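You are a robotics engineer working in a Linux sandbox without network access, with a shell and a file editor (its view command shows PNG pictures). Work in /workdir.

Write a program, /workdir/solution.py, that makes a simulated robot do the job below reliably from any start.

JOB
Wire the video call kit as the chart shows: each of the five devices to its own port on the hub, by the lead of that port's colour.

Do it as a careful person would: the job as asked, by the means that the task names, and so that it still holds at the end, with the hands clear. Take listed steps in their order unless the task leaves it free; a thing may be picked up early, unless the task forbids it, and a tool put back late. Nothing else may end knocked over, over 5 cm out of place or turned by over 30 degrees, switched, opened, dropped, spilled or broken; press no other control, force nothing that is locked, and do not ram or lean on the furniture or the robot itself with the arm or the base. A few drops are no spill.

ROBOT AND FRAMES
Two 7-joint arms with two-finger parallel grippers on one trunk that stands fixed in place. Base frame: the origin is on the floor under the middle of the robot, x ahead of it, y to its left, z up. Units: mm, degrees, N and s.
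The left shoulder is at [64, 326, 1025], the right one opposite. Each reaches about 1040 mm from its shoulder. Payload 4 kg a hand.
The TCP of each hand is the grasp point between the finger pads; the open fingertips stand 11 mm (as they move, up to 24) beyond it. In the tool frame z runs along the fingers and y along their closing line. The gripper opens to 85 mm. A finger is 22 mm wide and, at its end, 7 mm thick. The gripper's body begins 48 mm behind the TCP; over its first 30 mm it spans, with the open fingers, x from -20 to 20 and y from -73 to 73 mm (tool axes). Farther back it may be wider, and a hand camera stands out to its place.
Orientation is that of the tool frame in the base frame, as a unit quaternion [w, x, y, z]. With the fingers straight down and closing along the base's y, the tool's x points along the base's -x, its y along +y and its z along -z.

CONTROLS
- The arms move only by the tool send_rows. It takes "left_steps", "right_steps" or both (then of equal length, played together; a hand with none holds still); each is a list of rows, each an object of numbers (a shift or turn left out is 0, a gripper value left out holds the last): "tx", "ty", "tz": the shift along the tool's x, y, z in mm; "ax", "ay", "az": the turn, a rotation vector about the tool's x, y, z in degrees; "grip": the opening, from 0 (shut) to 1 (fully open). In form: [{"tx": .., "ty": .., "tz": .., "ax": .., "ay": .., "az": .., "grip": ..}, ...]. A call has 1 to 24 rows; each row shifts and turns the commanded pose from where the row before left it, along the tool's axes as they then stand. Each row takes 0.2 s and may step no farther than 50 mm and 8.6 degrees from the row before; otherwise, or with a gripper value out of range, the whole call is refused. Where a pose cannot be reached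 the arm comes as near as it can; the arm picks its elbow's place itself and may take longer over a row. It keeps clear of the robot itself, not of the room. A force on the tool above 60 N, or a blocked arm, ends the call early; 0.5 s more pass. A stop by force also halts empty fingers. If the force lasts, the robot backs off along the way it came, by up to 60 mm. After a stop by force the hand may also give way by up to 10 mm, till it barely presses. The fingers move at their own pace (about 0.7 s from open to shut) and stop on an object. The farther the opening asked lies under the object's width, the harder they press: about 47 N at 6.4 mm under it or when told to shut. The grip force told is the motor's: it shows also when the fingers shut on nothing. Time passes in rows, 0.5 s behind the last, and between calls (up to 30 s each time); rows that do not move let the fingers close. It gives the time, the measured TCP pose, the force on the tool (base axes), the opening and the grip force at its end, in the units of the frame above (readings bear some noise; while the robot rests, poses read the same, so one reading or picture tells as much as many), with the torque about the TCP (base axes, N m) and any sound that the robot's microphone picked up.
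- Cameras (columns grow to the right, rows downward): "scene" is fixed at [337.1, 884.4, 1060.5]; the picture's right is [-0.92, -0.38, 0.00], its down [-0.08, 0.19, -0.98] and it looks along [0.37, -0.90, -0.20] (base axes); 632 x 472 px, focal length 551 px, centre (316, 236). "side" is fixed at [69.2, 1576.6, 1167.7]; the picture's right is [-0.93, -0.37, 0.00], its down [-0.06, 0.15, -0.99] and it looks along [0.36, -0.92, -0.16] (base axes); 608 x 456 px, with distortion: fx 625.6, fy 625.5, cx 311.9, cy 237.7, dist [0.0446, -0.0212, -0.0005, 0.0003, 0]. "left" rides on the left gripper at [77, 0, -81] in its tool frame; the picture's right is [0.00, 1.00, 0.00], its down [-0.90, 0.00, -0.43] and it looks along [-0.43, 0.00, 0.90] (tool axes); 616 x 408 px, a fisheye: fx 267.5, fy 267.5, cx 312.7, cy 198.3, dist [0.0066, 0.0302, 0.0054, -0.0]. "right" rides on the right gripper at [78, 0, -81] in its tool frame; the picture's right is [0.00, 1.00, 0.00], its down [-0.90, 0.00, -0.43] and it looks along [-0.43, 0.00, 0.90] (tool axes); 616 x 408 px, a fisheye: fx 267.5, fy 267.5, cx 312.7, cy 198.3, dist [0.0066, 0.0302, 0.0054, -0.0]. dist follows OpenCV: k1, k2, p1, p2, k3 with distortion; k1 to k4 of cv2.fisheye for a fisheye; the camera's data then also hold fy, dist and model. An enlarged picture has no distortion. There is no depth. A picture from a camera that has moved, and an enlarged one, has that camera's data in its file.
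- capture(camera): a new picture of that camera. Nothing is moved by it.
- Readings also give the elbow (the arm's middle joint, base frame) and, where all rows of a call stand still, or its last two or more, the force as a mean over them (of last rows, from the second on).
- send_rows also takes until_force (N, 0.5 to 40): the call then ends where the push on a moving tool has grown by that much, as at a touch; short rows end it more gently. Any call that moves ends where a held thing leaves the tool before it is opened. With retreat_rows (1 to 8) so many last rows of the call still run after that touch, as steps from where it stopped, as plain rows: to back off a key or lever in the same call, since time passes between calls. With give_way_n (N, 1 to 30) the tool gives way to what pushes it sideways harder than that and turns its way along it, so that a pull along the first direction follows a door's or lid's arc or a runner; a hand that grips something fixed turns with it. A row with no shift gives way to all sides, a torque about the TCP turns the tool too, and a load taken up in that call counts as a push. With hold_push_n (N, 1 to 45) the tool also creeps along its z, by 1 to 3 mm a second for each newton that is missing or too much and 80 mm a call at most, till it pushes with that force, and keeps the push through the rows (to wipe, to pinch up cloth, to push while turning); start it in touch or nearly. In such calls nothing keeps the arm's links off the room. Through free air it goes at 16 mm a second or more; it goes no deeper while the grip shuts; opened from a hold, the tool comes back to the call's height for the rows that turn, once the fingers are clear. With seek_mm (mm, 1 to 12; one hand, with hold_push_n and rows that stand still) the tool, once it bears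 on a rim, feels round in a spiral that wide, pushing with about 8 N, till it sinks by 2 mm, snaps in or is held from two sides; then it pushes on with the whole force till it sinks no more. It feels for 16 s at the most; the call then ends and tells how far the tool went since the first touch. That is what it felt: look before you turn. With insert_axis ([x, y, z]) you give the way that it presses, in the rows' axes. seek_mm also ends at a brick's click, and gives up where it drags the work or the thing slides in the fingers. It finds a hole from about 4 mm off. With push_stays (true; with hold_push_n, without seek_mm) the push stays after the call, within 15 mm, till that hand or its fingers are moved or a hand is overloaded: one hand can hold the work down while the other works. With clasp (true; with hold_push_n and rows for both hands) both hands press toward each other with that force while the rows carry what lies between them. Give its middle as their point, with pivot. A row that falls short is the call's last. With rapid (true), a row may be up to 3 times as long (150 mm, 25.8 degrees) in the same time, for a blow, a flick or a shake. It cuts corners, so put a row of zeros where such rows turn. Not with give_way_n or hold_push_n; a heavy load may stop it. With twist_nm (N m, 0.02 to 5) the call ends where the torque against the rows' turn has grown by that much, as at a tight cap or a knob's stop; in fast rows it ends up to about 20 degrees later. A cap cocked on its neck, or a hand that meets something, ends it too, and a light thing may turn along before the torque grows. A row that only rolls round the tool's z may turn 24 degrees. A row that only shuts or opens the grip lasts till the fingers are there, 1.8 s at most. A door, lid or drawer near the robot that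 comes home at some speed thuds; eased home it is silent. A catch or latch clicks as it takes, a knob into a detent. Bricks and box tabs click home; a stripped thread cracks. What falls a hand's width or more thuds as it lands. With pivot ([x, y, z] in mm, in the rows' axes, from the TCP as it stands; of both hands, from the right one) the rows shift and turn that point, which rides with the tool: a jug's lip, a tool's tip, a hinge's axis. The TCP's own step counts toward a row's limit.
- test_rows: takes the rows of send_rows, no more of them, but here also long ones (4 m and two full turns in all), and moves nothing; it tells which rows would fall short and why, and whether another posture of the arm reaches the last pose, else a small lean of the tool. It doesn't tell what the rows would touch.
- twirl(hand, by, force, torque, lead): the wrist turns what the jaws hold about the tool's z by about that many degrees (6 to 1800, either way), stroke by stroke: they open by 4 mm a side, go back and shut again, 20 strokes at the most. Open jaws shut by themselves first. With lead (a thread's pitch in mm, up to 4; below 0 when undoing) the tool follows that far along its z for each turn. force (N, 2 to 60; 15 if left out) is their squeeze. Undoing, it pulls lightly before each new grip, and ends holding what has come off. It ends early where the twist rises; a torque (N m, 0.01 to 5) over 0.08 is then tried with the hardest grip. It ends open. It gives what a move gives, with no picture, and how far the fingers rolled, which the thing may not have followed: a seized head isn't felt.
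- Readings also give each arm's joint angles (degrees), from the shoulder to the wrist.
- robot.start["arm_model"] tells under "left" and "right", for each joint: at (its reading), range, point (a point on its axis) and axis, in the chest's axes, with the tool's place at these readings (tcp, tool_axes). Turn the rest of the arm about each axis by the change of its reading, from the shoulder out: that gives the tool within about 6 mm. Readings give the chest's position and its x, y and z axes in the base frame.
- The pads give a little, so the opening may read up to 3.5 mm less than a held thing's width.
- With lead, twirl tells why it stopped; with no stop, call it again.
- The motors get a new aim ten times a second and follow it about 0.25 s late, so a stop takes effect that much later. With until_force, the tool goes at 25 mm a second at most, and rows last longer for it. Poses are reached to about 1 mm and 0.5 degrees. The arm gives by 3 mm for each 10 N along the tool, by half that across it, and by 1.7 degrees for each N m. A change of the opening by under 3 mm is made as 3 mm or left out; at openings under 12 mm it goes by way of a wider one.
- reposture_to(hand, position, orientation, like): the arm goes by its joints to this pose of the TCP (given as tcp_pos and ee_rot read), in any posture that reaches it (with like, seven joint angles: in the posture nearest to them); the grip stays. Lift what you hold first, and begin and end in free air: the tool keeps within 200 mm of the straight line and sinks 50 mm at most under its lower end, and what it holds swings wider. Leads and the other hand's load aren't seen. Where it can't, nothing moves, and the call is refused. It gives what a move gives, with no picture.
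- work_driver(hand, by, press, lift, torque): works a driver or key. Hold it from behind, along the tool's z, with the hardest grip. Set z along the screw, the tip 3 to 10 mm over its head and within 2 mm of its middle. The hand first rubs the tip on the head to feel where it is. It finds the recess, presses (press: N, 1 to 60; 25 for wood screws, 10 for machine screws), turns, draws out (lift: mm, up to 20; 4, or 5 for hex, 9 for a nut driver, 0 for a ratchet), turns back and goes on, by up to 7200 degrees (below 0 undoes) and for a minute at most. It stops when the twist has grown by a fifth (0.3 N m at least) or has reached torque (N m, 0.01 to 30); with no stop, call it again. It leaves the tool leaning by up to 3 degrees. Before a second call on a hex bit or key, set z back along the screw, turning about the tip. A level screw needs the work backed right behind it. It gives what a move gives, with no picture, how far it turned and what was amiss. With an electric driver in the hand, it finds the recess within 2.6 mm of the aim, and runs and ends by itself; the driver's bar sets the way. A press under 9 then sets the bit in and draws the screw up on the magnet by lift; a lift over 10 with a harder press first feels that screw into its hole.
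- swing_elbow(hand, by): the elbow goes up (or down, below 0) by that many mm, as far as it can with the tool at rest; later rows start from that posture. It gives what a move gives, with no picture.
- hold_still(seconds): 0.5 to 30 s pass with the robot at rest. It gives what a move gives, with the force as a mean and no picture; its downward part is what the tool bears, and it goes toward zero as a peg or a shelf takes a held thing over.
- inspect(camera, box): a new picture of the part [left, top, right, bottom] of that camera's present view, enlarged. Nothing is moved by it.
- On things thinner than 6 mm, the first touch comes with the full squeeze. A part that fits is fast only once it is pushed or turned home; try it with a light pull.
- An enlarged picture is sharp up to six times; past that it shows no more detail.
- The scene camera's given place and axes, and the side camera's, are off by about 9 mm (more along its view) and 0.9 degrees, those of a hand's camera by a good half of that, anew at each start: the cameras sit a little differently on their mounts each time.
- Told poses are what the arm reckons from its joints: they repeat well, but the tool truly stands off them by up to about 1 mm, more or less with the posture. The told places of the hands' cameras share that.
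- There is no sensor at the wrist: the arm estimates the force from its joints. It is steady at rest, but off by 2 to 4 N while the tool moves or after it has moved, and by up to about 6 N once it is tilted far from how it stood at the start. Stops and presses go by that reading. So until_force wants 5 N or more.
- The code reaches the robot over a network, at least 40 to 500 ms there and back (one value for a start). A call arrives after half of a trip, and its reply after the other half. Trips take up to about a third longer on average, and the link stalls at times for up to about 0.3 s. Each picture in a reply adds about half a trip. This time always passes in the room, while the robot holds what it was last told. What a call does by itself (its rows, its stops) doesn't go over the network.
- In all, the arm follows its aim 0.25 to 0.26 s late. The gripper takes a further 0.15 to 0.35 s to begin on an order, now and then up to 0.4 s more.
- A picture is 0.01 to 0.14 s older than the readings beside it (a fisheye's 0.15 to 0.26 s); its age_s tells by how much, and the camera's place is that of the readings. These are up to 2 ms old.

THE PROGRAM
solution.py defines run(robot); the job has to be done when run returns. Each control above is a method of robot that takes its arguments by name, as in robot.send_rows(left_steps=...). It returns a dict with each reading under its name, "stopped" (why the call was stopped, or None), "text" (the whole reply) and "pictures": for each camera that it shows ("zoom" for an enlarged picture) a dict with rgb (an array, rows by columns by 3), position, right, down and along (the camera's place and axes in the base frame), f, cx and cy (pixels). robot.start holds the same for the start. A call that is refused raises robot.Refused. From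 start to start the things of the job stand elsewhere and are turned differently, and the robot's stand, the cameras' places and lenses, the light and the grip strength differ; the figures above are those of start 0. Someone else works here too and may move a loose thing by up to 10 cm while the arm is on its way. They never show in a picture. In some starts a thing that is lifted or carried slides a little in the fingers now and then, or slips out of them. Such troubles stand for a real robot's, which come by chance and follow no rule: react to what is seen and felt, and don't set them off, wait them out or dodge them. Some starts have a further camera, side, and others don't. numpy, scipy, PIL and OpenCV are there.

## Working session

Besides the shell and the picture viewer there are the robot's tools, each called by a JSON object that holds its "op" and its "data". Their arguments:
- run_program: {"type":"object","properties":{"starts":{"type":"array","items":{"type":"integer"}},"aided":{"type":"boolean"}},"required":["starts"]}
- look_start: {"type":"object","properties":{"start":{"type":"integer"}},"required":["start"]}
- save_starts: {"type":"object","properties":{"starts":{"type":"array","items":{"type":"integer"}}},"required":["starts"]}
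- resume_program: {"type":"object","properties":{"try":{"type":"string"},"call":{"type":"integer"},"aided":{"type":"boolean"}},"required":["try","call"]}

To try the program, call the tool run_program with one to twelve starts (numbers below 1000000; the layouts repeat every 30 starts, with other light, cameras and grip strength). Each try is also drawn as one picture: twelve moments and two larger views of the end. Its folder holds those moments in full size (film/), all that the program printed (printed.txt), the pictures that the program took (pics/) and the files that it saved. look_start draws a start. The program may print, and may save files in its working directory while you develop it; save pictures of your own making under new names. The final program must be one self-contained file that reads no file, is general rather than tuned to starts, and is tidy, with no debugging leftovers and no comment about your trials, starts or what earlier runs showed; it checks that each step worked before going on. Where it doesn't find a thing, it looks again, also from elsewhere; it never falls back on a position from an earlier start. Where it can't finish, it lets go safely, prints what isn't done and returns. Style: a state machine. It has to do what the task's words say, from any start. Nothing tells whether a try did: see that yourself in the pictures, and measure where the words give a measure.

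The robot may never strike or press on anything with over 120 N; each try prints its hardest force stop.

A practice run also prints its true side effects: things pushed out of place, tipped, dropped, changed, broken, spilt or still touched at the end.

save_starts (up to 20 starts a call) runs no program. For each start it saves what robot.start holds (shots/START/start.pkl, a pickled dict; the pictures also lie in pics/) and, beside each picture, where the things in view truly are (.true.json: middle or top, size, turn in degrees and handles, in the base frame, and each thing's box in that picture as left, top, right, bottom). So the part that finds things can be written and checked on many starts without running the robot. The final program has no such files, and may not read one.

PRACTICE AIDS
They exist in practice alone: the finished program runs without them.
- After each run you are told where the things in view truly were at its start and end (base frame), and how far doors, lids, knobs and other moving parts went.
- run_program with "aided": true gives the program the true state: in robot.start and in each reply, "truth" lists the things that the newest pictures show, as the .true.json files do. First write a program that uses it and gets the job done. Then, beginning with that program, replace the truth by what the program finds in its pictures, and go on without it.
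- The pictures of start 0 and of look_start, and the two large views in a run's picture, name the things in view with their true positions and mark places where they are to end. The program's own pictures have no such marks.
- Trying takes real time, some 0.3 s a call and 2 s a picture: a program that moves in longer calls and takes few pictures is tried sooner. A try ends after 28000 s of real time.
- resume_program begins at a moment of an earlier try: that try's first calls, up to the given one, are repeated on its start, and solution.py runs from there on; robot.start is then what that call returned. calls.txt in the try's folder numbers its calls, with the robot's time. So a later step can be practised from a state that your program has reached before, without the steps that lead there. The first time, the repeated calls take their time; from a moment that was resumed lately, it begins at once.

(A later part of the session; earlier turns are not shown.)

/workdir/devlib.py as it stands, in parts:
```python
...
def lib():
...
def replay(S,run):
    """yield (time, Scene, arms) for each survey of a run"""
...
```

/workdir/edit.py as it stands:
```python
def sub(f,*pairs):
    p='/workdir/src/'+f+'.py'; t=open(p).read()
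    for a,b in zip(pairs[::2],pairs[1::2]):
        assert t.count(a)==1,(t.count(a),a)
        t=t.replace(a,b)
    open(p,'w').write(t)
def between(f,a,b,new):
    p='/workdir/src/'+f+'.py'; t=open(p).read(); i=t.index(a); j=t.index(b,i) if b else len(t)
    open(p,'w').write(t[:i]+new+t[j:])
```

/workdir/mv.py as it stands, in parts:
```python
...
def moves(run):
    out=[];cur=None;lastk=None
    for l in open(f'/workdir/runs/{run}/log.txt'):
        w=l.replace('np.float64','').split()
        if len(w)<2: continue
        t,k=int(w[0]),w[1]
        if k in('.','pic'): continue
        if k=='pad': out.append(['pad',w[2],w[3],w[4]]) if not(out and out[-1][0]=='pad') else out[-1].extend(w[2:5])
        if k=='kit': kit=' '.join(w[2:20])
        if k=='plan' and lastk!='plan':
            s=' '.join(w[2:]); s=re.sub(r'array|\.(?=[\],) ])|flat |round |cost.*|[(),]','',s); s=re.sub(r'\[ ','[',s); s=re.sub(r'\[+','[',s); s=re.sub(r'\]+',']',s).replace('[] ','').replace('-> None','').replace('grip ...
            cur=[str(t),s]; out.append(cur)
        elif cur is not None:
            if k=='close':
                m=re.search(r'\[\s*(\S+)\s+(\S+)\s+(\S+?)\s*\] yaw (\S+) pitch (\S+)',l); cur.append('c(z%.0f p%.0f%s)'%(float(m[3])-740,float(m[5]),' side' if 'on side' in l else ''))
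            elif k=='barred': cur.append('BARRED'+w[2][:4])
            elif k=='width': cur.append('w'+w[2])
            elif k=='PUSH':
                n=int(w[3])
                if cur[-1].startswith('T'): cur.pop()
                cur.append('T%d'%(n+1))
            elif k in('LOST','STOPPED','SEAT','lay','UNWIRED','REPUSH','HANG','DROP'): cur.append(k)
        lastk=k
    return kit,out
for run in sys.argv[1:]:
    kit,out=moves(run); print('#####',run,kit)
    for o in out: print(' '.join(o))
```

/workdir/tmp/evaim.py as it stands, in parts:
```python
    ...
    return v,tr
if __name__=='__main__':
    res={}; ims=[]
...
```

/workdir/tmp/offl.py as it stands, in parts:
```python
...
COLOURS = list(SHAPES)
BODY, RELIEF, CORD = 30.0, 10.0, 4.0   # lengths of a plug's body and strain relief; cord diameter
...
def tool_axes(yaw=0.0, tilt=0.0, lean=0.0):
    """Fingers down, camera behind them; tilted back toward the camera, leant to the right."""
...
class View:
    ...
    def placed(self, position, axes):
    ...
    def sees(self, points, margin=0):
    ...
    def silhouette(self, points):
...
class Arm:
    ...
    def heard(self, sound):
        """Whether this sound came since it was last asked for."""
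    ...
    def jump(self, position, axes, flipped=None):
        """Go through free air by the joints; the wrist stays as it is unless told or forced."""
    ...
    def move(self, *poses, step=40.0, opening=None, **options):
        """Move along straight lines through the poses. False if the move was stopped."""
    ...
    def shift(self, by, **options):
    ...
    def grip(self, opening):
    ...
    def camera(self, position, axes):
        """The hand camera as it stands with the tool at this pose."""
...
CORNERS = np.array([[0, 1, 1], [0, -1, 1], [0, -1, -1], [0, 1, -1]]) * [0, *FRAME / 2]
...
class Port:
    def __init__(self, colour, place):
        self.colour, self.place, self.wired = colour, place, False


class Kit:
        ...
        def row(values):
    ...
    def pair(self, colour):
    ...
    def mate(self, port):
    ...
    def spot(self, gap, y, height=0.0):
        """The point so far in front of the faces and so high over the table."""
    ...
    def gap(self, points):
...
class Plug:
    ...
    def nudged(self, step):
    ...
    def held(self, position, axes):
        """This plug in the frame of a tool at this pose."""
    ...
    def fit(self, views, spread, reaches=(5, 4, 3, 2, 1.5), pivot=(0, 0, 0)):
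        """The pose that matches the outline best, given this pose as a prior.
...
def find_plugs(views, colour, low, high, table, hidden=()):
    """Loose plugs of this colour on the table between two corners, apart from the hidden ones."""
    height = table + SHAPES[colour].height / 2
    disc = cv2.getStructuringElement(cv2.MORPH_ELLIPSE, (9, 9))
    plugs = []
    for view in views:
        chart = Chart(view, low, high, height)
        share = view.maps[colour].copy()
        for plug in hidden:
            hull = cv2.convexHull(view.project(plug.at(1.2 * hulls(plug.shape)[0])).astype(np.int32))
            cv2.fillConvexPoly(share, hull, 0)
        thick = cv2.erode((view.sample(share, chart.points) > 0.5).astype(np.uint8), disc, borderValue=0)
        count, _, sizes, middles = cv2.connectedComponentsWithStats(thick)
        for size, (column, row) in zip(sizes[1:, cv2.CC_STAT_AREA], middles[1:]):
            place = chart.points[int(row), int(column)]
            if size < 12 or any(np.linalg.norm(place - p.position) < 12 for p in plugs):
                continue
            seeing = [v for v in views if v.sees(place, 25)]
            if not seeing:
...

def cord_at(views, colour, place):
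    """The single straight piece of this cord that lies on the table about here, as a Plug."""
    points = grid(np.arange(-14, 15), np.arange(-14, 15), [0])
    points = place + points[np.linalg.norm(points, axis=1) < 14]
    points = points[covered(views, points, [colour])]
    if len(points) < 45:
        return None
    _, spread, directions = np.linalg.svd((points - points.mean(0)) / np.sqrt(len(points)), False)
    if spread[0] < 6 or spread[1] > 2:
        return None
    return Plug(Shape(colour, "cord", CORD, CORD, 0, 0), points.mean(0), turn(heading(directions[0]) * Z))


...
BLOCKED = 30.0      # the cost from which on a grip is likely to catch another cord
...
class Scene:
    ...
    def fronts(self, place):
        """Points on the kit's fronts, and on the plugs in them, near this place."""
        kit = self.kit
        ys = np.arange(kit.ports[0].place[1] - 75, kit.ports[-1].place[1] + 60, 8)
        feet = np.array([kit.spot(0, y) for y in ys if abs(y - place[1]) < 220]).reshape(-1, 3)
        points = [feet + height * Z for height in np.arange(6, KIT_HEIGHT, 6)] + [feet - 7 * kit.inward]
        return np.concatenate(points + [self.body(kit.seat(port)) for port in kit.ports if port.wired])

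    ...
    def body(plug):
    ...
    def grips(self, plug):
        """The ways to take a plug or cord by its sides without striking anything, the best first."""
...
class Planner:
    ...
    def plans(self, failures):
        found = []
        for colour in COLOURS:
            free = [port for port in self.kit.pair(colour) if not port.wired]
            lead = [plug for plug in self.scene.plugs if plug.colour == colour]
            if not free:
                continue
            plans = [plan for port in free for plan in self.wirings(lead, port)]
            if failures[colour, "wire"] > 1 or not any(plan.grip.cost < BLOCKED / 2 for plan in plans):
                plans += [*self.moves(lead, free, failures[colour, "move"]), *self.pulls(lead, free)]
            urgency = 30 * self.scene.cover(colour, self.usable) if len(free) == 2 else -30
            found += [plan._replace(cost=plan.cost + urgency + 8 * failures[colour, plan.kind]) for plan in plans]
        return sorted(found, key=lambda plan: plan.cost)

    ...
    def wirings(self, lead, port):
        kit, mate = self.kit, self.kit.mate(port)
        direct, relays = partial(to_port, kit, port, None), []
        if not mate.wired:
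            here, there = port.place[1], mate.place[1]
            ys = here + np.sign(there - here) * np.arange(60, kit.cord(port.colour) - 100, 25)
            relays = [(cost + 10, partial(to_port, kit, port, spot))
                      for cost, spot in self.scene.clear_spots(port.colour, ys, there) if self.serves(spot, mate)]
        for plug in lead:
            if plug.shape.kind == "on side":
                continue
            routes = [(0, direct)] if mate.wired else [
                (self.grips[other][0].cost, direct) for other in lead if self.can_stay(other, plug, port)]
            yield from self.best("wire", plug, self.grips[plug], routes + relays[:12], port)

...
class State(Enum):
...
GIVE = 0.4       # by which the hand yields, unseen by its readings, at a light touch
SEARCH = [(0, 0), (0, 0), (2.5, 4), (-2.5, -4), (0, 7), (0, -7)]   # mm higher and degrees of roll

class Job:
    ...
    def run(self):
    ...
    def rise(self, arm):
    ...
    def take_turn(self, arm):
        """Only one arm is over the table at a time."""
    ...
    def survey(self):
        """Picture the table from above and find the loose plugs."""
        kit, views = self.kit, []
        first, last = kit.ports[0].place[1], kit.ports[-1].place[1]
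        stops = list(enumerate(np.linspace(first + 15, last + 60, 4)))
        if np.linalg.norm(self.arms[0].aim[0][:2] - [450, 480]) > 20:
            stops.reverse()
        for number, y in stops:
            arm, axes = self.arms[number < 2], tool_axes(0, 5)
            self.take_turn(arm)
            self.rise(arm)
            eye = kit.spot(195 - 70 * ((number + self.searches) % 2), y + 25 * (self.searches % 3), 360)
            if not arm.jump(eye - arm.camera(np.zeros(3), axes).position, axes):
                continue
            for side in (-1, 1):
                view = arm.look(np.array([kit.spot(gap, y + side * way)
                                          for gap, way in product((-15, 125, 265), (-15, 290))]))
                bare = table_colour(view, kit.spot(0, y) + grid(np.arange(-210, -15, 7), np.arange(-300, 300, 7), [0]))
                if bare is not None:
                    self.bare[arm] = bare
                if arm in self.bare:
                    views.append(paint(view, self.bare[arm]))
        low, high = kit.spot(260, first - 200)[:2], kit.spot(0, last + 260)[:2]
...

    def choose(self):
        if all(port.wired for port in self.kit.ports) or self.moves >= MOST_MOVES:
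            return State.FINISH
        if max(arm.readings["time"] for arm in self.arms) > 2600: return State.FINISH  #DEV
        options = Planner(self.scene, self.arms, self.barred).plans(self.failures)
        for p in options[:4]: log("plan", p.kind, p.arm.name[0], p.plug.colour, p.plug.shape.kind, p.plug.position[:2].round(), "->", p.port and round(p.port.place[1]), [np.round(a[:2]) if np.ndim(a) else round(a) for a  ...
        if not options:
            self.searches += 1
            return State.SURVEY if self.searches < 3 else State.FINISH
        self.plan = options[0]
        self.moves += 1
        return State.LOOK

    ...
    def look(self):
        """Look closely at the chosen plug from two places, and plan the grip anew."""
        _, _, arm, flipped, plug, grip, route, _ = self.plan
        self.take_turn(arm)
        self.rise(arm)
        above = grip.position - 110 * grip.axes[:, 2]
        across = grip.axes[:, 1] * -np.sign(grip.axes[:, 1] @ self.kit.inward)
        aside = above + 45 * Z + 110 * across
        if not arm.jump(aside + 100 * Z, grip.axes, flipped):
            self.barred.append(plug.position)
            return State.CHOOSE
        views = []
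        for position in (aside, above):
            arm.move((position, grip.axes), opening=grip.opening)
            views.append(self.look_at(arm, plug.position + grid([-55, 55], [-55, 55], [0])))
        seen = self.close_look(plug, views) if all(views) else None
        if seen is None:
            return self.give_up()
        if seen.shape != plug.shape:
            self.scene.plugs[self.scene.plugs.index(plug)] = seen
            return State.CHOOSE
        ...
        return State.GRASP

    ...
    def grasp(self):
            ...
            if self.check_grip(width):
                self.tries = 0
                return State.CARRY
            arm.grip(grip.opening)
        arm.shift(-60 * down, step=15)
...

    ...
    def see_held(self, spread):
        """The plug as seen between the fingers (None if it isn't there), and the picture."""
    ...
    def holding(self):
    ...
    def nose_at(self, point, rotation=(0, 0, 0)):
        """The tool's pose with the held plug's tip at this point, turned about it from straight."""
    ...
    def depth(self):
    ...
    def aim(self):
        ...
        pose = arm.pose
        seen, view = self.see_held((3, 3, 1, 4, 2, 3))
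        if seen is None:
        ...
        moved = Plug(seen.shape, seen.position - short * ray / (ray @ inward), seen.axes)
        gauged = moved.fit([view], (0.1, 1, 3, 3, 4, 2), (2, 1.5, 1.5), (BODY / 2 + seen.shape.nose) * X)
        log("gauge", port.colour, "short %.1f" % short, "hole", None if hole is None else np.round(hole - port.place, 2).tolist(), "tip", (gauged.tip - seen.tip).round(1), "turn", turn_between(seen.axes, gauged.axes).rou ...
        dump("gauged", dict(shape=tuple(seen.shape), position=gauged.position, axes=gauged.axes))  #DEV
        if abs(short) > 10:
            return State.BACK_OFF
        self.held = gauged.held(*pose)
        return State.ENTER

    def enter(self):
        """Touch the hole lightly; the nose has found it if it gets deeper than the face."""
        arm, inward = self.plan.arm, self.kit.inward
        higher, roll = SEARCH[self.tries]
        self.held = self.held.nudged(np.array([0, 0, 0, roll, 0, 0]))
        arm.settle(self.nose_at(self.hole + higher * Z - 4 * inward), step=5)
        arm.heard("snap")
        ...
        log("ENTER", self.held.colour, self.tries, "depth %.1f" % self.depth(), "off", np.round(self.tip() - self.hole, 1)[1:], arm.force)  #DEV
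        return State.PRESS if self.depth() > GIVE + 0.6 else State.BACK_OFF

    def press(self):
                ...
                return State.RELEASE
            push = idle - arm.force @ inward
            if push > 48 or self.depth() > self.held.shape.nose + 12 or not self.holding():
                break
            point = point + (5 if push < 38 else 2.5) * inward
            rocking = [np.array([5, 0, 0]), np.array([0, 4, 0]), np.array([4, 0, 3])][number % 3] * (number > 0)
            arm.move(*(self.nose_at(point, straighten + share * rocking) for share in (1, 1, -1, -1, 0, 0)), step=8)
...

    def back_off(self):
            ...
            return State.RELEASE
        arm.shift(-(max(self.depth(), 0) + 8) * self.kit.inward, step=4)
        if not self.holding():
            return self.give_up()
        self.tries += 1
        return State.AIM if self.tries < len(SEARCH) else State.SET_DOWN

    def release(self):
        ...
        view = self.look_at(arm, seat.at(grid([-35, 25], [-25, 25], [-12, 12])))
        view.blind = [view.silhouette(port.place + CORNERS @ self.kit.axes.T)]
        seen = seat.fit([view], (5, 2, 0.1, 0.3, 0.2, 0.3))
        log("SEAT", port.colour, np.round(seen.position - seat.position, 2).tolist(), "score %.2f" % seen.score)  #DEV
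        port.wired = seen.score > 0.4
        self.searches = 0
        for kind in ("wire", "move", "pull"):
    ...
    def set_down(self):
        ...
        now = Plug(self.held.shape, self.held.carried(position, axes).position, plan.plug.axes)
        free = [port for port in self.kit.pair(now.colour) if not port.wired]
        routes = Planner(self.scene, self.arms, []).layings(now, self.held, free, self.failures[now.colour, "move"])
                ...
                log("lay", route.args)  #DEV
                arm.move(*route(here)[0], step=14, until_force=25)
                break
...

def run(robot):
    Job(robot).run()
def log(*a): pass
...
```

```bash
cd /workdir && cat > tmp/seatev.py <<'EOF'
from devlib import *
import sys
from multiprocessing import Pool
S=lib()
def one(run):
    out=[]
    for t,mk,arms in replay(S,run):
        sc=mk(); kit=sc.kit; row=''
        for p in kit.ports:
            seat=kit.seat(p); best=0;dx=0
            for v in sc.views:
                if v.sees(seat.position,25):
                    v.blind=[v.silhouette(p.place+S.CORNERS@kit.axes.T)]
                    f=seat.fit([v],(3,1,1,0.3,0.2,0.3),(3,1.5)); v.blind=[]
                    if f.score>best: best=f.score; dx=(f.position-seat.position)[0]
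            row+=' %s%s%2d'%(p.colour[0],'=' if p.wired else '.',min(best*10,9.9))+('%+d'%round(dx) if p.wired and abs(dx)>1.5 else '')
        out.append('%s %4d%s'%(run[-3:],t,row.replace('= ','=').replace('. ','.')))
    return out
if __name__=='__main__':
    for o in Pool(4).map(one,sys.argv[1:]): print('\n'.join(o[::2]))
EOF
nproc; time ./py tmp/seatev.py 016_start334 016_start341 016_start330 016_start338
```

```text
2
334  155 w.0 r.0 g.0 r.0 w.0 g.0 b.0 y.0 y.0 b.0
334  611 w.0 r.0 g.0 r.0 w.0 g.0 b=9 y.0 y.0 b.0
334  807 w.0 r.0 g.0 r.0 w.0 g=9 b=9 y.0 y.0 b=9
334  942 w.0 r.0 g=9 r.0 w.0 g=9 b=9 y.0 y.0 b=9
334 1168 w.0 r.0 g=9 r.0 w.0 g=9 b=9 y.0 y.0 b=9
334 1390 w.0 r.0 g=9 r=9 w.0 g=9 b=9 y.0 y.0 b=9
334 1714 w.1 r=9 g=9 r=9 w.0 g=9 b=9 y.0 y.0 b=9
334 2362 w.0 r=9 g=8 r=9 w.0 g=9 b=9 y.0 y.0 b=9
334 2541 w.0 r=9 g=8 r=9 w=9 g=9 b=9 y.0 y.1 b=9
334 2718 w.0 r=9 g=9 r=9+2 w=0 g=9 b=9 y.0 y.1 b=9
334 2980 w=9 r=9 g=9 r=9 w=0+2 g=9 b=9 y.0 y.0 b=9
334 3304 w=9 r=9 g=9 r=9+2 w=0 g=9 b=9 y=9 y.0 b=9+2
341  147 w.0 r.0 g.0 r.0 w.0 g.0 b.0 y.0 y.0 b.0
341  432 w.0 r.0 g=9 r.0 w.0 g=9 b.0 y.0 y.0 b.0
341  715 w.0 r.0 g=9 r.0 w.1 g=9 b.0 y.0 y=9 b.0
341 1063 w.0 r.0 g=9 r.0 w.0 g=9 b.0 y.0 y=9 b.0
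341 1205 w.0 r.0 g=9 r.0 w=9 g=9 b.0 y.0 y=9 b.0
341 1362 w.0 r.0 g=9 r.0 w=7-2 g=9 b.0 y.0 y=9 b.0
341 1529 w.0 r.0 g=9 r.0 w=0 g=9 b.0 y.0 y=9 b.0
341 1785 w.0 r.0 g=9 r=9 w=0 g=9 b.0 y.0 y=9 b.0
341 2038 w.0 r=9 g=9 r=9 w=0 g=9 b=9 y.0 y=9 b.0
341 2217 w.0 r=9 g=9 r=9 w=0+2 g=9 b=9 y.0 y=9 b=9
341 2329 w=9 r=9 g=9 r=9 w=0 g=9 b=9 y.0 y=9 b=9+2
330  134 w.0 r.0 g.0 r.0 w.0 g.0 b.1 y.0 y.0 b.0
330  450 w.0 r.0 g.0 r.0 w.0 g=9 b.1 y.0 y.0 b.0
330  640 w.0 r.0 g=9 r.0 w.0 g=9 b.1 y.0 y.0 b.0
330  891 w.0 r.0 g=9 r.0 w.0 g=9 b.0 y.0 y.0 b=9
330 1329 w.0 r.0 g=9 r.0 w.0 g=9 b=9 y.0 y.0 b=8
330 1453 w.0 r.0 g=9 r.0 w.0 g=9 b=9 y.0 y.0 b=8
330 1688 w.0 r.0 g=9 r.0 w.0 g=9 b=9 y=9 y=9 b=8
330 1943 w.0 r.0 g=9 r.0 w.0 g=9 b=9 y=9 y=9 b=8
330 2119 w.0 r.0 g=9 r.0 w.0 g=9 b=9 y=9 y=9 b=8
330 2321 w=9 r.0 g=9 r.0 w.0 g=9 b=9 y=9 y=9 b=8
330 2451 w=9 r.0 g=9 r.0 w.0 g=9 b=9 y=9 y=9 b=8
330 2688 w=9 r.0 g=9 r.0 w.0 g=9 b=9 y=9 y=9 b=8
330 2885 w=9 r.0 g=9 r.0 w=9 g=9 b=9 y=9 y=9 b=8
330 3149 w=9 r.0 g=9 r=9 w=9 g=9 b=7 y=9 y=9 b=7
330 3290 w=9 r.0 g=9 r=9 w=9 g=9 b=9 y=9 y=9 b=7
338  156 w.0 r.0 g.0 r.0 w.0 g.0 b.0 y.0 y.0 b.0
338  371 w.0 r.0 g=9 r.0 w.1 g=9 b.0 y.0 y.0 b.0
338  581 w.0 r.0 g=9 r.0 w.1 g=9 b=9 y.0 y.0 b=9
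338  798 w.0 r.0 g=9 r.0 w.0 g=9 b=9 y=9 y=9 b=8
338 1293 w.0 r.0 g=9 r.0 w.0 g=9 b=9 y=9 y=9 b=8
338 1571 w=8 r.0 g=9 r.0 w.0 g=9 b=9 y=9 y=9 b=8
338 1976 w=8 r.0 g=9 r.0 w.1 g=9 b=9 y=9 y=9 b=8
338 2338 w=8 r.0 g=9 r.0 w=9 g=9 b=9 y=9 y=9 b=8
338 2588 w=8 r.0 g=9 r=9 w=9 g=9 b=9 y=9 y=9 b=9
real	0m26.903s
user	0m46.210s
sys	0m1.918s
```

```bash
cd /workdir && ./py - <<'EOF'
from edit import *
sub('p5_job',
"SEARCH = [(0, 0), (0, 0), (2.5, 4), (-2.5, -4), (0, 7), (0, -7)]   # mm higher and degrees of roll",
"SEARCH = [(0, 0, 0), (0, 0, 0), (0, 2.5, 4), (0, -2.5, -4), (2, 0, -6), (-2, 0, 6)]   # left, up, roll",
"seen, view = self.see_held((3, 3, 1, 4, 2, 3))","seen, view = self.see_held((3, 3, 1, 4, 0.3, 3))",
"(0.1, 1, 3, 3, 4, 2), (2, 1.5, 1.5)","(0.1, 1, 10, 3, 20, 2), (3, 2, 1.5, 1.5)",
"""        if abs(short) > 10:
            return State.BACK_OFF
""","""        if abs(short) > 10:
            self.tries += 3
            return State.BACK_OFF
""",
"""        higher, roll = SEARCH[self.tries]
""","""        left, up, roll = SEARCH[self.tries]
""",
"self.nose_at(self.hole + higher * Z - 4 * inward)","self.nose_at(self.hole + self.kit.axes @ [-4, left, up])",
'''"""Touch the hole lightly; the nose has found it if it gets deeper than the face."""''',
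'''"""Bring the nose to the hole till it touches lightly."""''',
"return State.PRESS if self.depth() > GIVE + 0.6 else State.BACK_OFF","return State.PRESS if self.depth() > -2 else State.BACK_OFF",
"""            push = idle - arm.force @ inward
            if push > 48 or self.depth() > self.held.shape.nose + 12 or not self.holding():
                break
            point = point + (5 if push < 38 else 2.5) * inward
""","""            push, depth = idle - arm.force @ inward, self.depth()
            bearable = 15 if depth < 2 else 30 if depth < 5 else min(37 + 6 * self.tries, 48)
            if (number > 1 and push > bearable) or depth > self.held.shape.nose + 8 or not self.holding():
                break
            point = point + (5 if push < 30 else 2.5) * inward
""",
# seat checks
"""        plugs = []
        for colour in COLOURS:
            seated = [kit.seat(port) for port in kit.pair(colour) if port.wired]
            if len(seated) < 2:
                found = find_plugs(views, colour, low, high, kit.table, seated)
                plugs += [plug for plug in found if kit.gap(plug.position) > 0][:2 - len(seated)]
""","""        self.check_seats(views)
        plugs = []
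        for colour in COLOURS:
            seated = [port.plug for port in kit.pair(colour) if port.plug]
            if len(seated) < 2:
                found = find_plugs(views, colour, low, high, kit.table, seated)
                plugs += [plug for plug in found if kit.gap(plug.position) > 0][:2 - len(seated)]
""",
"""    def choose(self):
""","""    def check_seats(self, views):
        \"\"\"A port stays wired while its plug is seen home, unless one was heard to come loose.\"\"\"
        wired = [port for port in self.kit.ports if port.wired]
        for port in self.kit.ports:
            seeing = [view for view in views if view.sees(port.place, 25)]
            if seeing:
                port.plug = plug_in(self.kit, port, seeing)
                port.wired &= port.plug is not None and self.kit.gap(port.plug.position) < BODY / 2 + 4
        if any([arm.heard("pop") for arm in self.arms]) and all(port.wired for port in wired):
            for port in self.kit.pair(self.plan.plug.colour):
                port.wired = False
        for port in self.kit.ports: (port in wired) != port.wired and log("UNWIRED", port.colour, port.place[1], port.plug and port.plug.position)  #DEV

    def choose(self):
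""",
"""        view.blind = [view.silhouette(port.place + CORNERS @ self.kit.axes.T)]
        seen = seat.fit([view], (5, 2, 0.1, 0.3, 0.2, 0.3))
        log("SEAT", port.colour, np.round(seen.position - seat.position, 2).tolist(), "score %.2f" % seen.score)  #DEV
        port.wired = seen.score > 0.4
""","""        port.plug = plug_in(self.kit, port, [view])
        port.wired = port.plug is not None
        log("SEAT", port.colour, port.plug and (np.round(port.plug.position - seat.position, 2).tolist(), "score %.2f" % port.plug.score))  #DEV
""",
"""        arm.shift(-(max(self.depth(), 0) + 8) * self.kit.inward, step=4)
""","""        arm.shift(-(max(self.depth(), 0) + 8) * self.kit.inward, step=4)
        if arm.heard("pop"):
            arm.shift(-15 * self.kit.inward, step=4)
""",
"""                self.tries = 0
                return State.CARRY
""","""                self.tries = 0
                return State.BACK_OFF if self.plan.kind == "reseat" else State.CARRY
""",
"""        views = []
        for position in (aside, above):
""","""        if self.plan.kind == "reseat":
            arm.move((above, grip.axes), opening=grip.opening)
            return State.GRASP
        views = []
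        for position in (aside, above):
""",
"step=14, until_force=25)","step=14, until_force=14)",
"""arm.readings["time"] for arm in self.arms) > 2600""","""arm.readings["time"] for arm in self.arms) > 2800""",
)
sub('p2_kit',"""        self.colour, self.place, self.wired = colour, place, False
""","""        self.colour, self.place = colour, place
        self.plug, self.wired = None, False    # the plug seen in it, and whether that snapped home
""")
sub('p3_vision',"""def cord_at(""",'''def plug_in(kit, port, views):
    """The plug that these views show in this port, home or not; None if there is none."""
    seat, fits = kit.seat(port), []
    for view, out in product(views, (0, 7)):
        view = view.placed(view.position, view.axes)
        view.blind = [view.silhouette(port.place + CORNERS @ kit.axes.T)]
        fits.append(seat.nudged(-out * np.eye(6)[0]).fit([view], (3, 1.5, 0.5, 0.3, 0.2, 0.3), (3, 2, 1.5)))
    best = max(fits, key=lambda plug: plug.score)
    return best if best.score > 0.45 else None


def cord_at(''')
sub('p4_plan',
"""            plans = [plan for port in free for plan in self.wirings(lead, port)]
            if failures[colour, "wire"] > 1 or not any(plan.grip.cost < BLOCKED / 2 for plan in plans):
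""","""            plans = [plan for port in free for plan in self.wirings(lead, port)]
            free = [port for port in free if not port.plug]
            if free and (failures[colour, "wire"] > 1 or not any(plan.grip.cost < BLOCKED / 2 for plan in plans)):
""",
"""        direct, relays = partial(to_port, kit, port, None), []
        if not mate.wired:
""","""        direct, relays = partial(to_port, kit, port, None), []
        if port.plug:
            yield from self.best("reseat", port.plug, self.scene.grips(port.plug), [(-30, direct)], port)
            return
        if not mate.plug:
""",
"routes = [(0, direct)] if mate.wired else [","routes = [(0, direct)] if mate.plug else [",
"""        return np.concatenate(points + [self.body(kit.seat(port)) for port in kit.ports if port.wired])""",
"""        return np.concatenate(points + [self.body(port.plug) for port in kit.ports
                                        if port.plug and np.linalg.norm(port.plug.position - place) > 10])""",
)
sub('p5_job',"free = [port for port in self.kit.pair(now.colour) if not port.wired]","free = [port for port in self.kit.pair(now.colour) if not port.plug or port is plan.port]")
sub('../devlib' if False else 'p5_job','''def run(robot):''','''def run(robot):''')
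EOF
sed -i 's/for p,w in zip(kit.ports,d\[.wired.\]): p.wired=w/for p,w in zip(kit.ports,d["wired"]): p.wired=w; p.plug=kit.seat(p) if w else None/' devlib.py
cat > tmp/seatev.py <<'EOF'
from devlib import *
import sys,time
from multiprocessing import Pool
S=lib()
def one(run):
    out=[]
    for t,mk,arms in list(replay(S,run))[:0]: pass
    for i,(t,mk,arms) in enumerate(replay(S,run)):
        if i%3: continue
        sc=mk(); kit=sc.kit; row=''; t0=time.time()
        for p in kit.ports:
            f=S.plug_in(kit,p,[v for v in sc.views if v.sees(p.place,25)])
            row+=' %s%s'%(p.colour[0],'=' if p.wired else '.')+('%d%+.0f'%(min(f.score*10,9.9),15-kit.gap(f.position)) if f else '')
        out.append('%s %4d%s %.1fs'%(run[-3:],t,row,time.time()-t0))
    return out
if __name__=='__main__':
    for o in Pool(2).map(one,sys.argv[1:]): print('\n'.join(o))
EOF
time ./py tmp/seatev.py 016_start334 016_start341 016_start332 016_start339
```

```text
multiprocessing.pool.RemoteTraceback: 
"""
Traceback (most recent call last):
  File "/workdir/tmp/seatev.py", line 12, in one
    f=S.plug_in(kit,p,[v for v in sc.views if v.sees(p.place,25)])
  File "/workdir/tmp/offl.py", line 790, in plug_in
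    best = max(fits, key=lambda plug: plug.score)
ValueError: max() iterable argument is empty
"""

The above exception was the direct cause of the following exception:

Traceback (most recent call last):
  File "/workdir/tmp/seatev.py", line 17, in <module>
    for o in Pool(2).map(one,sys.argv[1:]): print('\n'.join(o))
             ~~~~~~~~~~~^^^^^^^^^^^^^^^^^^
ValueError: max() iterable argument is empty

real	0m7.322s
user	0m12.398s
sys	0m0.491s
```

```bash
cd /workdir && ./py - <<'EOF'
t=open('tmp/seatev.py').read()
t=t.replace("            f=S.plug_in(kit,p,[v for v in sc.views if v.sees(p.place,25)])\n","            V=[v for v in sc.views if v.sees(p.place,25)]\n            if not V: row+=' ?%d'%len(sc.views); continue\n            f=S.plug_in(kit,p,V)\n")
open('tmp/seatev.py','w').write(t)
EOF
time ./py tmp/seatev.py 016_start334 016_start341 016_start332 016_start339
```

```text
334  155 ?6 ?6 ?6 ?6 ?6 ?6 b. y. y. b. 0.1s
334  704 ?6 ?6 ?6 ?6 ?6 ?6 b=9+1 y. y. b=9+1 0.0s
334  942 ?6 ?6 ?6 ?6 ?6 ?6 b=9+1 y. y. b=9+2 0.0s
334 1278 ?6 ?6 ?6 ?6 ?6 ?6 b=9+1 y. y. b=9+1 0.0s
334 1714 ?6 ?6 ?6 ?6 ?6 ?6 b=9+1 y. y. b=9+2 0.0s
334 2423 ?6 ?6 ?6 ?6 ?6 ?6 b=9+0 y. y. b=9+1 0.1s
334 2718 ?6 ?6 ?6 ?6 ?6 ?6 b=9+1 y. y. b=9+2 0.0s
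334 3064 ?6 ?6 ?6 ?6 ?6 ?6 b=9+1 y=9-0 y. b=9+1 0.0s
341  147 w. r. g. r. w. g. b. y. y. b. 0.2s
341  595 w. r. g=9+1 r. w. g=9+0 b. y. y=9+0 b. 0.2s
341 1063 w. r. g=9+1 r. w. g=9+0 b. y. y=9+0 b. 0.2s
341 1317 w. r. g=9+1 r. w=5-2 g=9+0 b. y. y=9+0 b. 0.1s
341 1529 w. r. g=9+0 r. w= g=9+0 b. y. y=9-0 b. 0.2s
341 1886 w. r=9+0 g=9+0 r=9-0 w= g=9+0 b. y. y=9-0 b. 0.2s
341 2217 w. r=9-0 g=9+0 r=9-0 w= g=9+0 b=9+0 y. y=9-0 b=9+1 0.1s
341 2352 ?6 ?6 ?6 ?6 ?6 g=9+1 b=9+1 y. y=9+0 b=9+1 0.1s
332  155 w. r. g. r. w. g. b. y. y. b. 0.2s
332  440 w. r. g=9+1 r. w. g=9+1 b. y. y. b. 0.1s
332 1174 w. r. g=9+1 r. w. g=9+1 b. y. y. b=9+1 0.2s
332 1658 w. r. g=9-0 r. w. g=9-1 b=9+0 y. y. b=9+1 0.1s
332 2069 w. r. g=9-1 r. w. g=9-1 b=9+1 y=9-1 y=9-0 b=9+1 0.2s
332 2400 w. r=9+2 g=9+2 r=9+1 w. g=9+1 b=9+1 y=9+1 y=9+0 b=9+0 0.1s
332 2613 w. r=9+1 g=9+1 r=9+1 w. g=9+0 b=9+1 y=9+1 y=9+1 b=9+1 0.1s
332 2828 w. r=9+1 g=9+1 r=9+1 w. g=9+0 b=9+0 y=9+1 y=9+1 b=9+0 0.2s
332 2963 w. r=9+1 g=9+1 r=9+1 w. g=9+0 b=9+1 y=9+1 y=9+1 b=9+1 0.1s
332 3095 w. r=9+1 g=9+2 r=9+1 w. g=9+1 b=9+2 y=9+1 y=9+1 b=9+1 0.1s
339  171 w. r. g. r. w. g. b. y. y. b. 0.2s
339  776 w=9-0 r. g. r. w=9-0 g. b. y. y. b. 0.2s
339 1218 w=9-0 r=9+0 g. r=9-0 w=9-1 g. b=9+0 y. y. b. 0.1s
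339 1717 w=9+0 r=9+1 g. r=9+0 w=9-0 g. b=9+0 y. y. b=9+0 0.1s
339 2262 w=9-0 r=9+0 g=9+1 r=9-0 w=9-1 g. b=9-0 y. y. b=9+0 0.2s
339 2399 w=9-0 r=9+0 g=9+1 r=9-0 w=9-1 g=9+0 b=9-0 y. y. b=9+0 0.2s
real	0m7.917s
user	0m14.416s
sys	0m0.566s
```

```bash
cd /workdir && sed -i 's/v.sees(p.place,25)/v.sees(kit.seat(p).position,15)/' tmp/seatev.py && ./py - <<'EOF'
from edit import *
sub('p5_job',"if view.sees(port.place, 25)]","if view.sees(self.kit.seat(port).position, 15)]")
EOF
./py tmp/seatev.py 016_start334 | head -4; grep -c refused runs/016*/log.txt; awk '$1>=125 && $1<=156' runs/016_start334/log.txt | cut -c1-190
```

```text
334  155 w. r. g. r. w. g. b. y. y. b. 0.2s
334  704 w. r. g. r. w. g. b=9+1 y. y. b=9+1 0.2s
334  942 w. r. g=9+0 r. w. g=9+0 b=9+0 y. y. b=9+1 0.2s
334 1278 w. r. g=9+0 r=9+2 w. g=9+0 b=9+1 y. y. b=9+1 0.2s
runs/016_start330/log.txt:0
runs/016_start332/log.txt:1
runs/016_start334/log.txt:0
runs/016_start335/log.txt:0
runs/016_start336/log.txt:0
runs/016_start337/log.txt:0
runs/016_start338/log.txt:0
runs/016_start339/log.txt:0
runs/016_start340/log.txt:0
runs/016_start341/log.txt:0
runs/016_start342/log.txt:0
runs/016_start343/log.txt:2
  129   . jump l [ 667.2  556.4 1020. ] err [ 0.4 -0.1 -0.7] 0.4 F [-0.6  0.7 -1.4] w 40.0 t 138.7 J [ -31   50  -32   38   23   91 -168]  
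  130   pic 18 SURVEY l
  131   pic 19 SURVEY l
  143   . jump l [ 596.7  280.1 1020.7] err [-0.1 -0.   0. ] 0.2 F [ 0.4 -0.9 -1. ] w 40.0 t 155.7 J [-25  43 -64  71  40  83 146]  
  145   pic 20 SURVEY l
  146   pic 21 SURVEY l
  149   . jump l [ 450.3  480.3 1039.9] err [ 0.3  0.3 -0.1] 0.3 F [1.9 0.4 0.4] w 40.0 t 159.4 J [-85  34 -92 101  38  68 166]  
  152   . jump r [ 595.8 -266.3 1013.4] err [ 0.  -0.4 -0.5] 0.2 F [ 0.1 -0.2 -1.4] w 40.5 t 162.9 J [ -24   43  -64   72 -139  -82  -36]  
  153   pic 22 SURVEY r
  155   pic 23 SURVEY r
```

```bash
cd /workdir && ./py - <<'EOF'
from edit import *
sub('p5_job',
"""            arm, axes = self.arms[number < 2], tool_axes(0, 5)
            self.take_turn(arm)
            self.rise(arm)
            eye = kit.spot(195 - 70 * ((number + self.searches) % 2), y + 25 * (self.searches % 3), 360)
            if not arm.jump(eye - arm.camera(np.zeros(3), axes).position, axes):
                continue
""","""            arm, axes = self.arms[int(y < 0)], tool_axes(0, 5)
            self.take_turn(arm)
            self.rise(arm)
            eye = kit.spot(195 - 70 * ((number + self.searches) % 2), y + 25 * (self.searches % 3), 360)
            position = eye - arm.camera(np.zeros(3), axes).position
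            if not any(arm.jump(position - nearer * X, axes) for nearer in (0, 35, 70)):
                continue
""")
t=open('mv.py').read()
t=t.replace("""            elif k=='PUSH':
                n=int(w[3])
                if cur[-1].startswith('T'): cur.pop()
                cur.append('T%d'%(n+1))
""","""            elif k=='gauge': cur.append('g%.0f'%float(w[4])) if abs(float(w[4]))>3 else 0
            elif k=='ENTER': cur.append('e%.0f'%float(w[5])); base=cur[-1]
            elif k=='PRESS': cur[-1]=base+'/%.0f@%.0f'%(float(w[5]),-float(re.findall(r'\\[\\s*(\\S+)',l)[-1]))
            elif k=='SEAT': cur.append('SEAT' if w[3]!='None' else 'NOSEAT')
""").replace("if k in('.','pic'): continue","""if k=='.' and cur is not None:
            for snd in('pop','thud'):
                if snd in l: cur.append(snd.upper())
        if k in('.','pic'): continue""").replace("if k=='pad': out.append(['pad',w[2],w[3],w[4]]) if not(out and out[-1][0]=='pad') else out[-1].extend(w[2:5])\n","pass\n").replace("print('#####',run,kit)","print('#####',run)")
open('mv.py','w').write(t)
EOF
python3 build.py && ./py mv.py 018_start342
```

```text
solution.py 1634 lines
##### 018_start342
168 wire l green [556 187] -> 210 g0.1  c(z7 p0) w16.0 e8/13@8 POP e3/14@17 POP e3/14@19 POP e3/14@18 POP e6/14@13 POP e2/15@50 g-13 g-11 g-11 g-11 g-11 lay
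659 wire l yellow [542 -44] -> 418 [559 308] g0.1  c(z7 p2) w16.0 e8/14@8 POP e3/14@16 POP e3/14@15 POP e3/14@10 POP e7/14@10 POP e0 g-3 e3/14@10 POP e3/13@9 SEAT
1094 wire l yellow [560 285] -> 298 g0.1  c(z7 p1) w16.0 e6/14@11 SEAT
1199 wire l green [600 185] -> 210 [560 0] g5.2  c(z7 p-0) w16.0 e6/12@15 SEAT
1373 wire l green [544 -2] -> 11 g0.1  c(z8 p-0) w16.0 e4/14@11 SEAT
1492 wire r white [610 104] -> -234 [580 -75] g14.4  c(z7 p0) BARREDNone
1503 wire l red [648 563] -> 122 [560 -113] g9.1  c(z7 p-0) w0.0
1561 wire r white [610 104] -> -234 [580 -75] g14.4  c(z8 p0) w21.6 e2/11@20 POP e0 e2/11@22 POP e0 e1 e1/10@18 POP e3/12@29 POP e2/11@28 POP e2/11@29 POP e0 e1/10@21 SEAT
2106 wire r white [554 -138] -> 167 g4.1  c(z9 p-0) w20.8 e3/10@16 SEAT
2269 wire l red [650 566] -> 122 [620 -88] g9.1  c(z7 p0) w12.0 STOPPED lay
```

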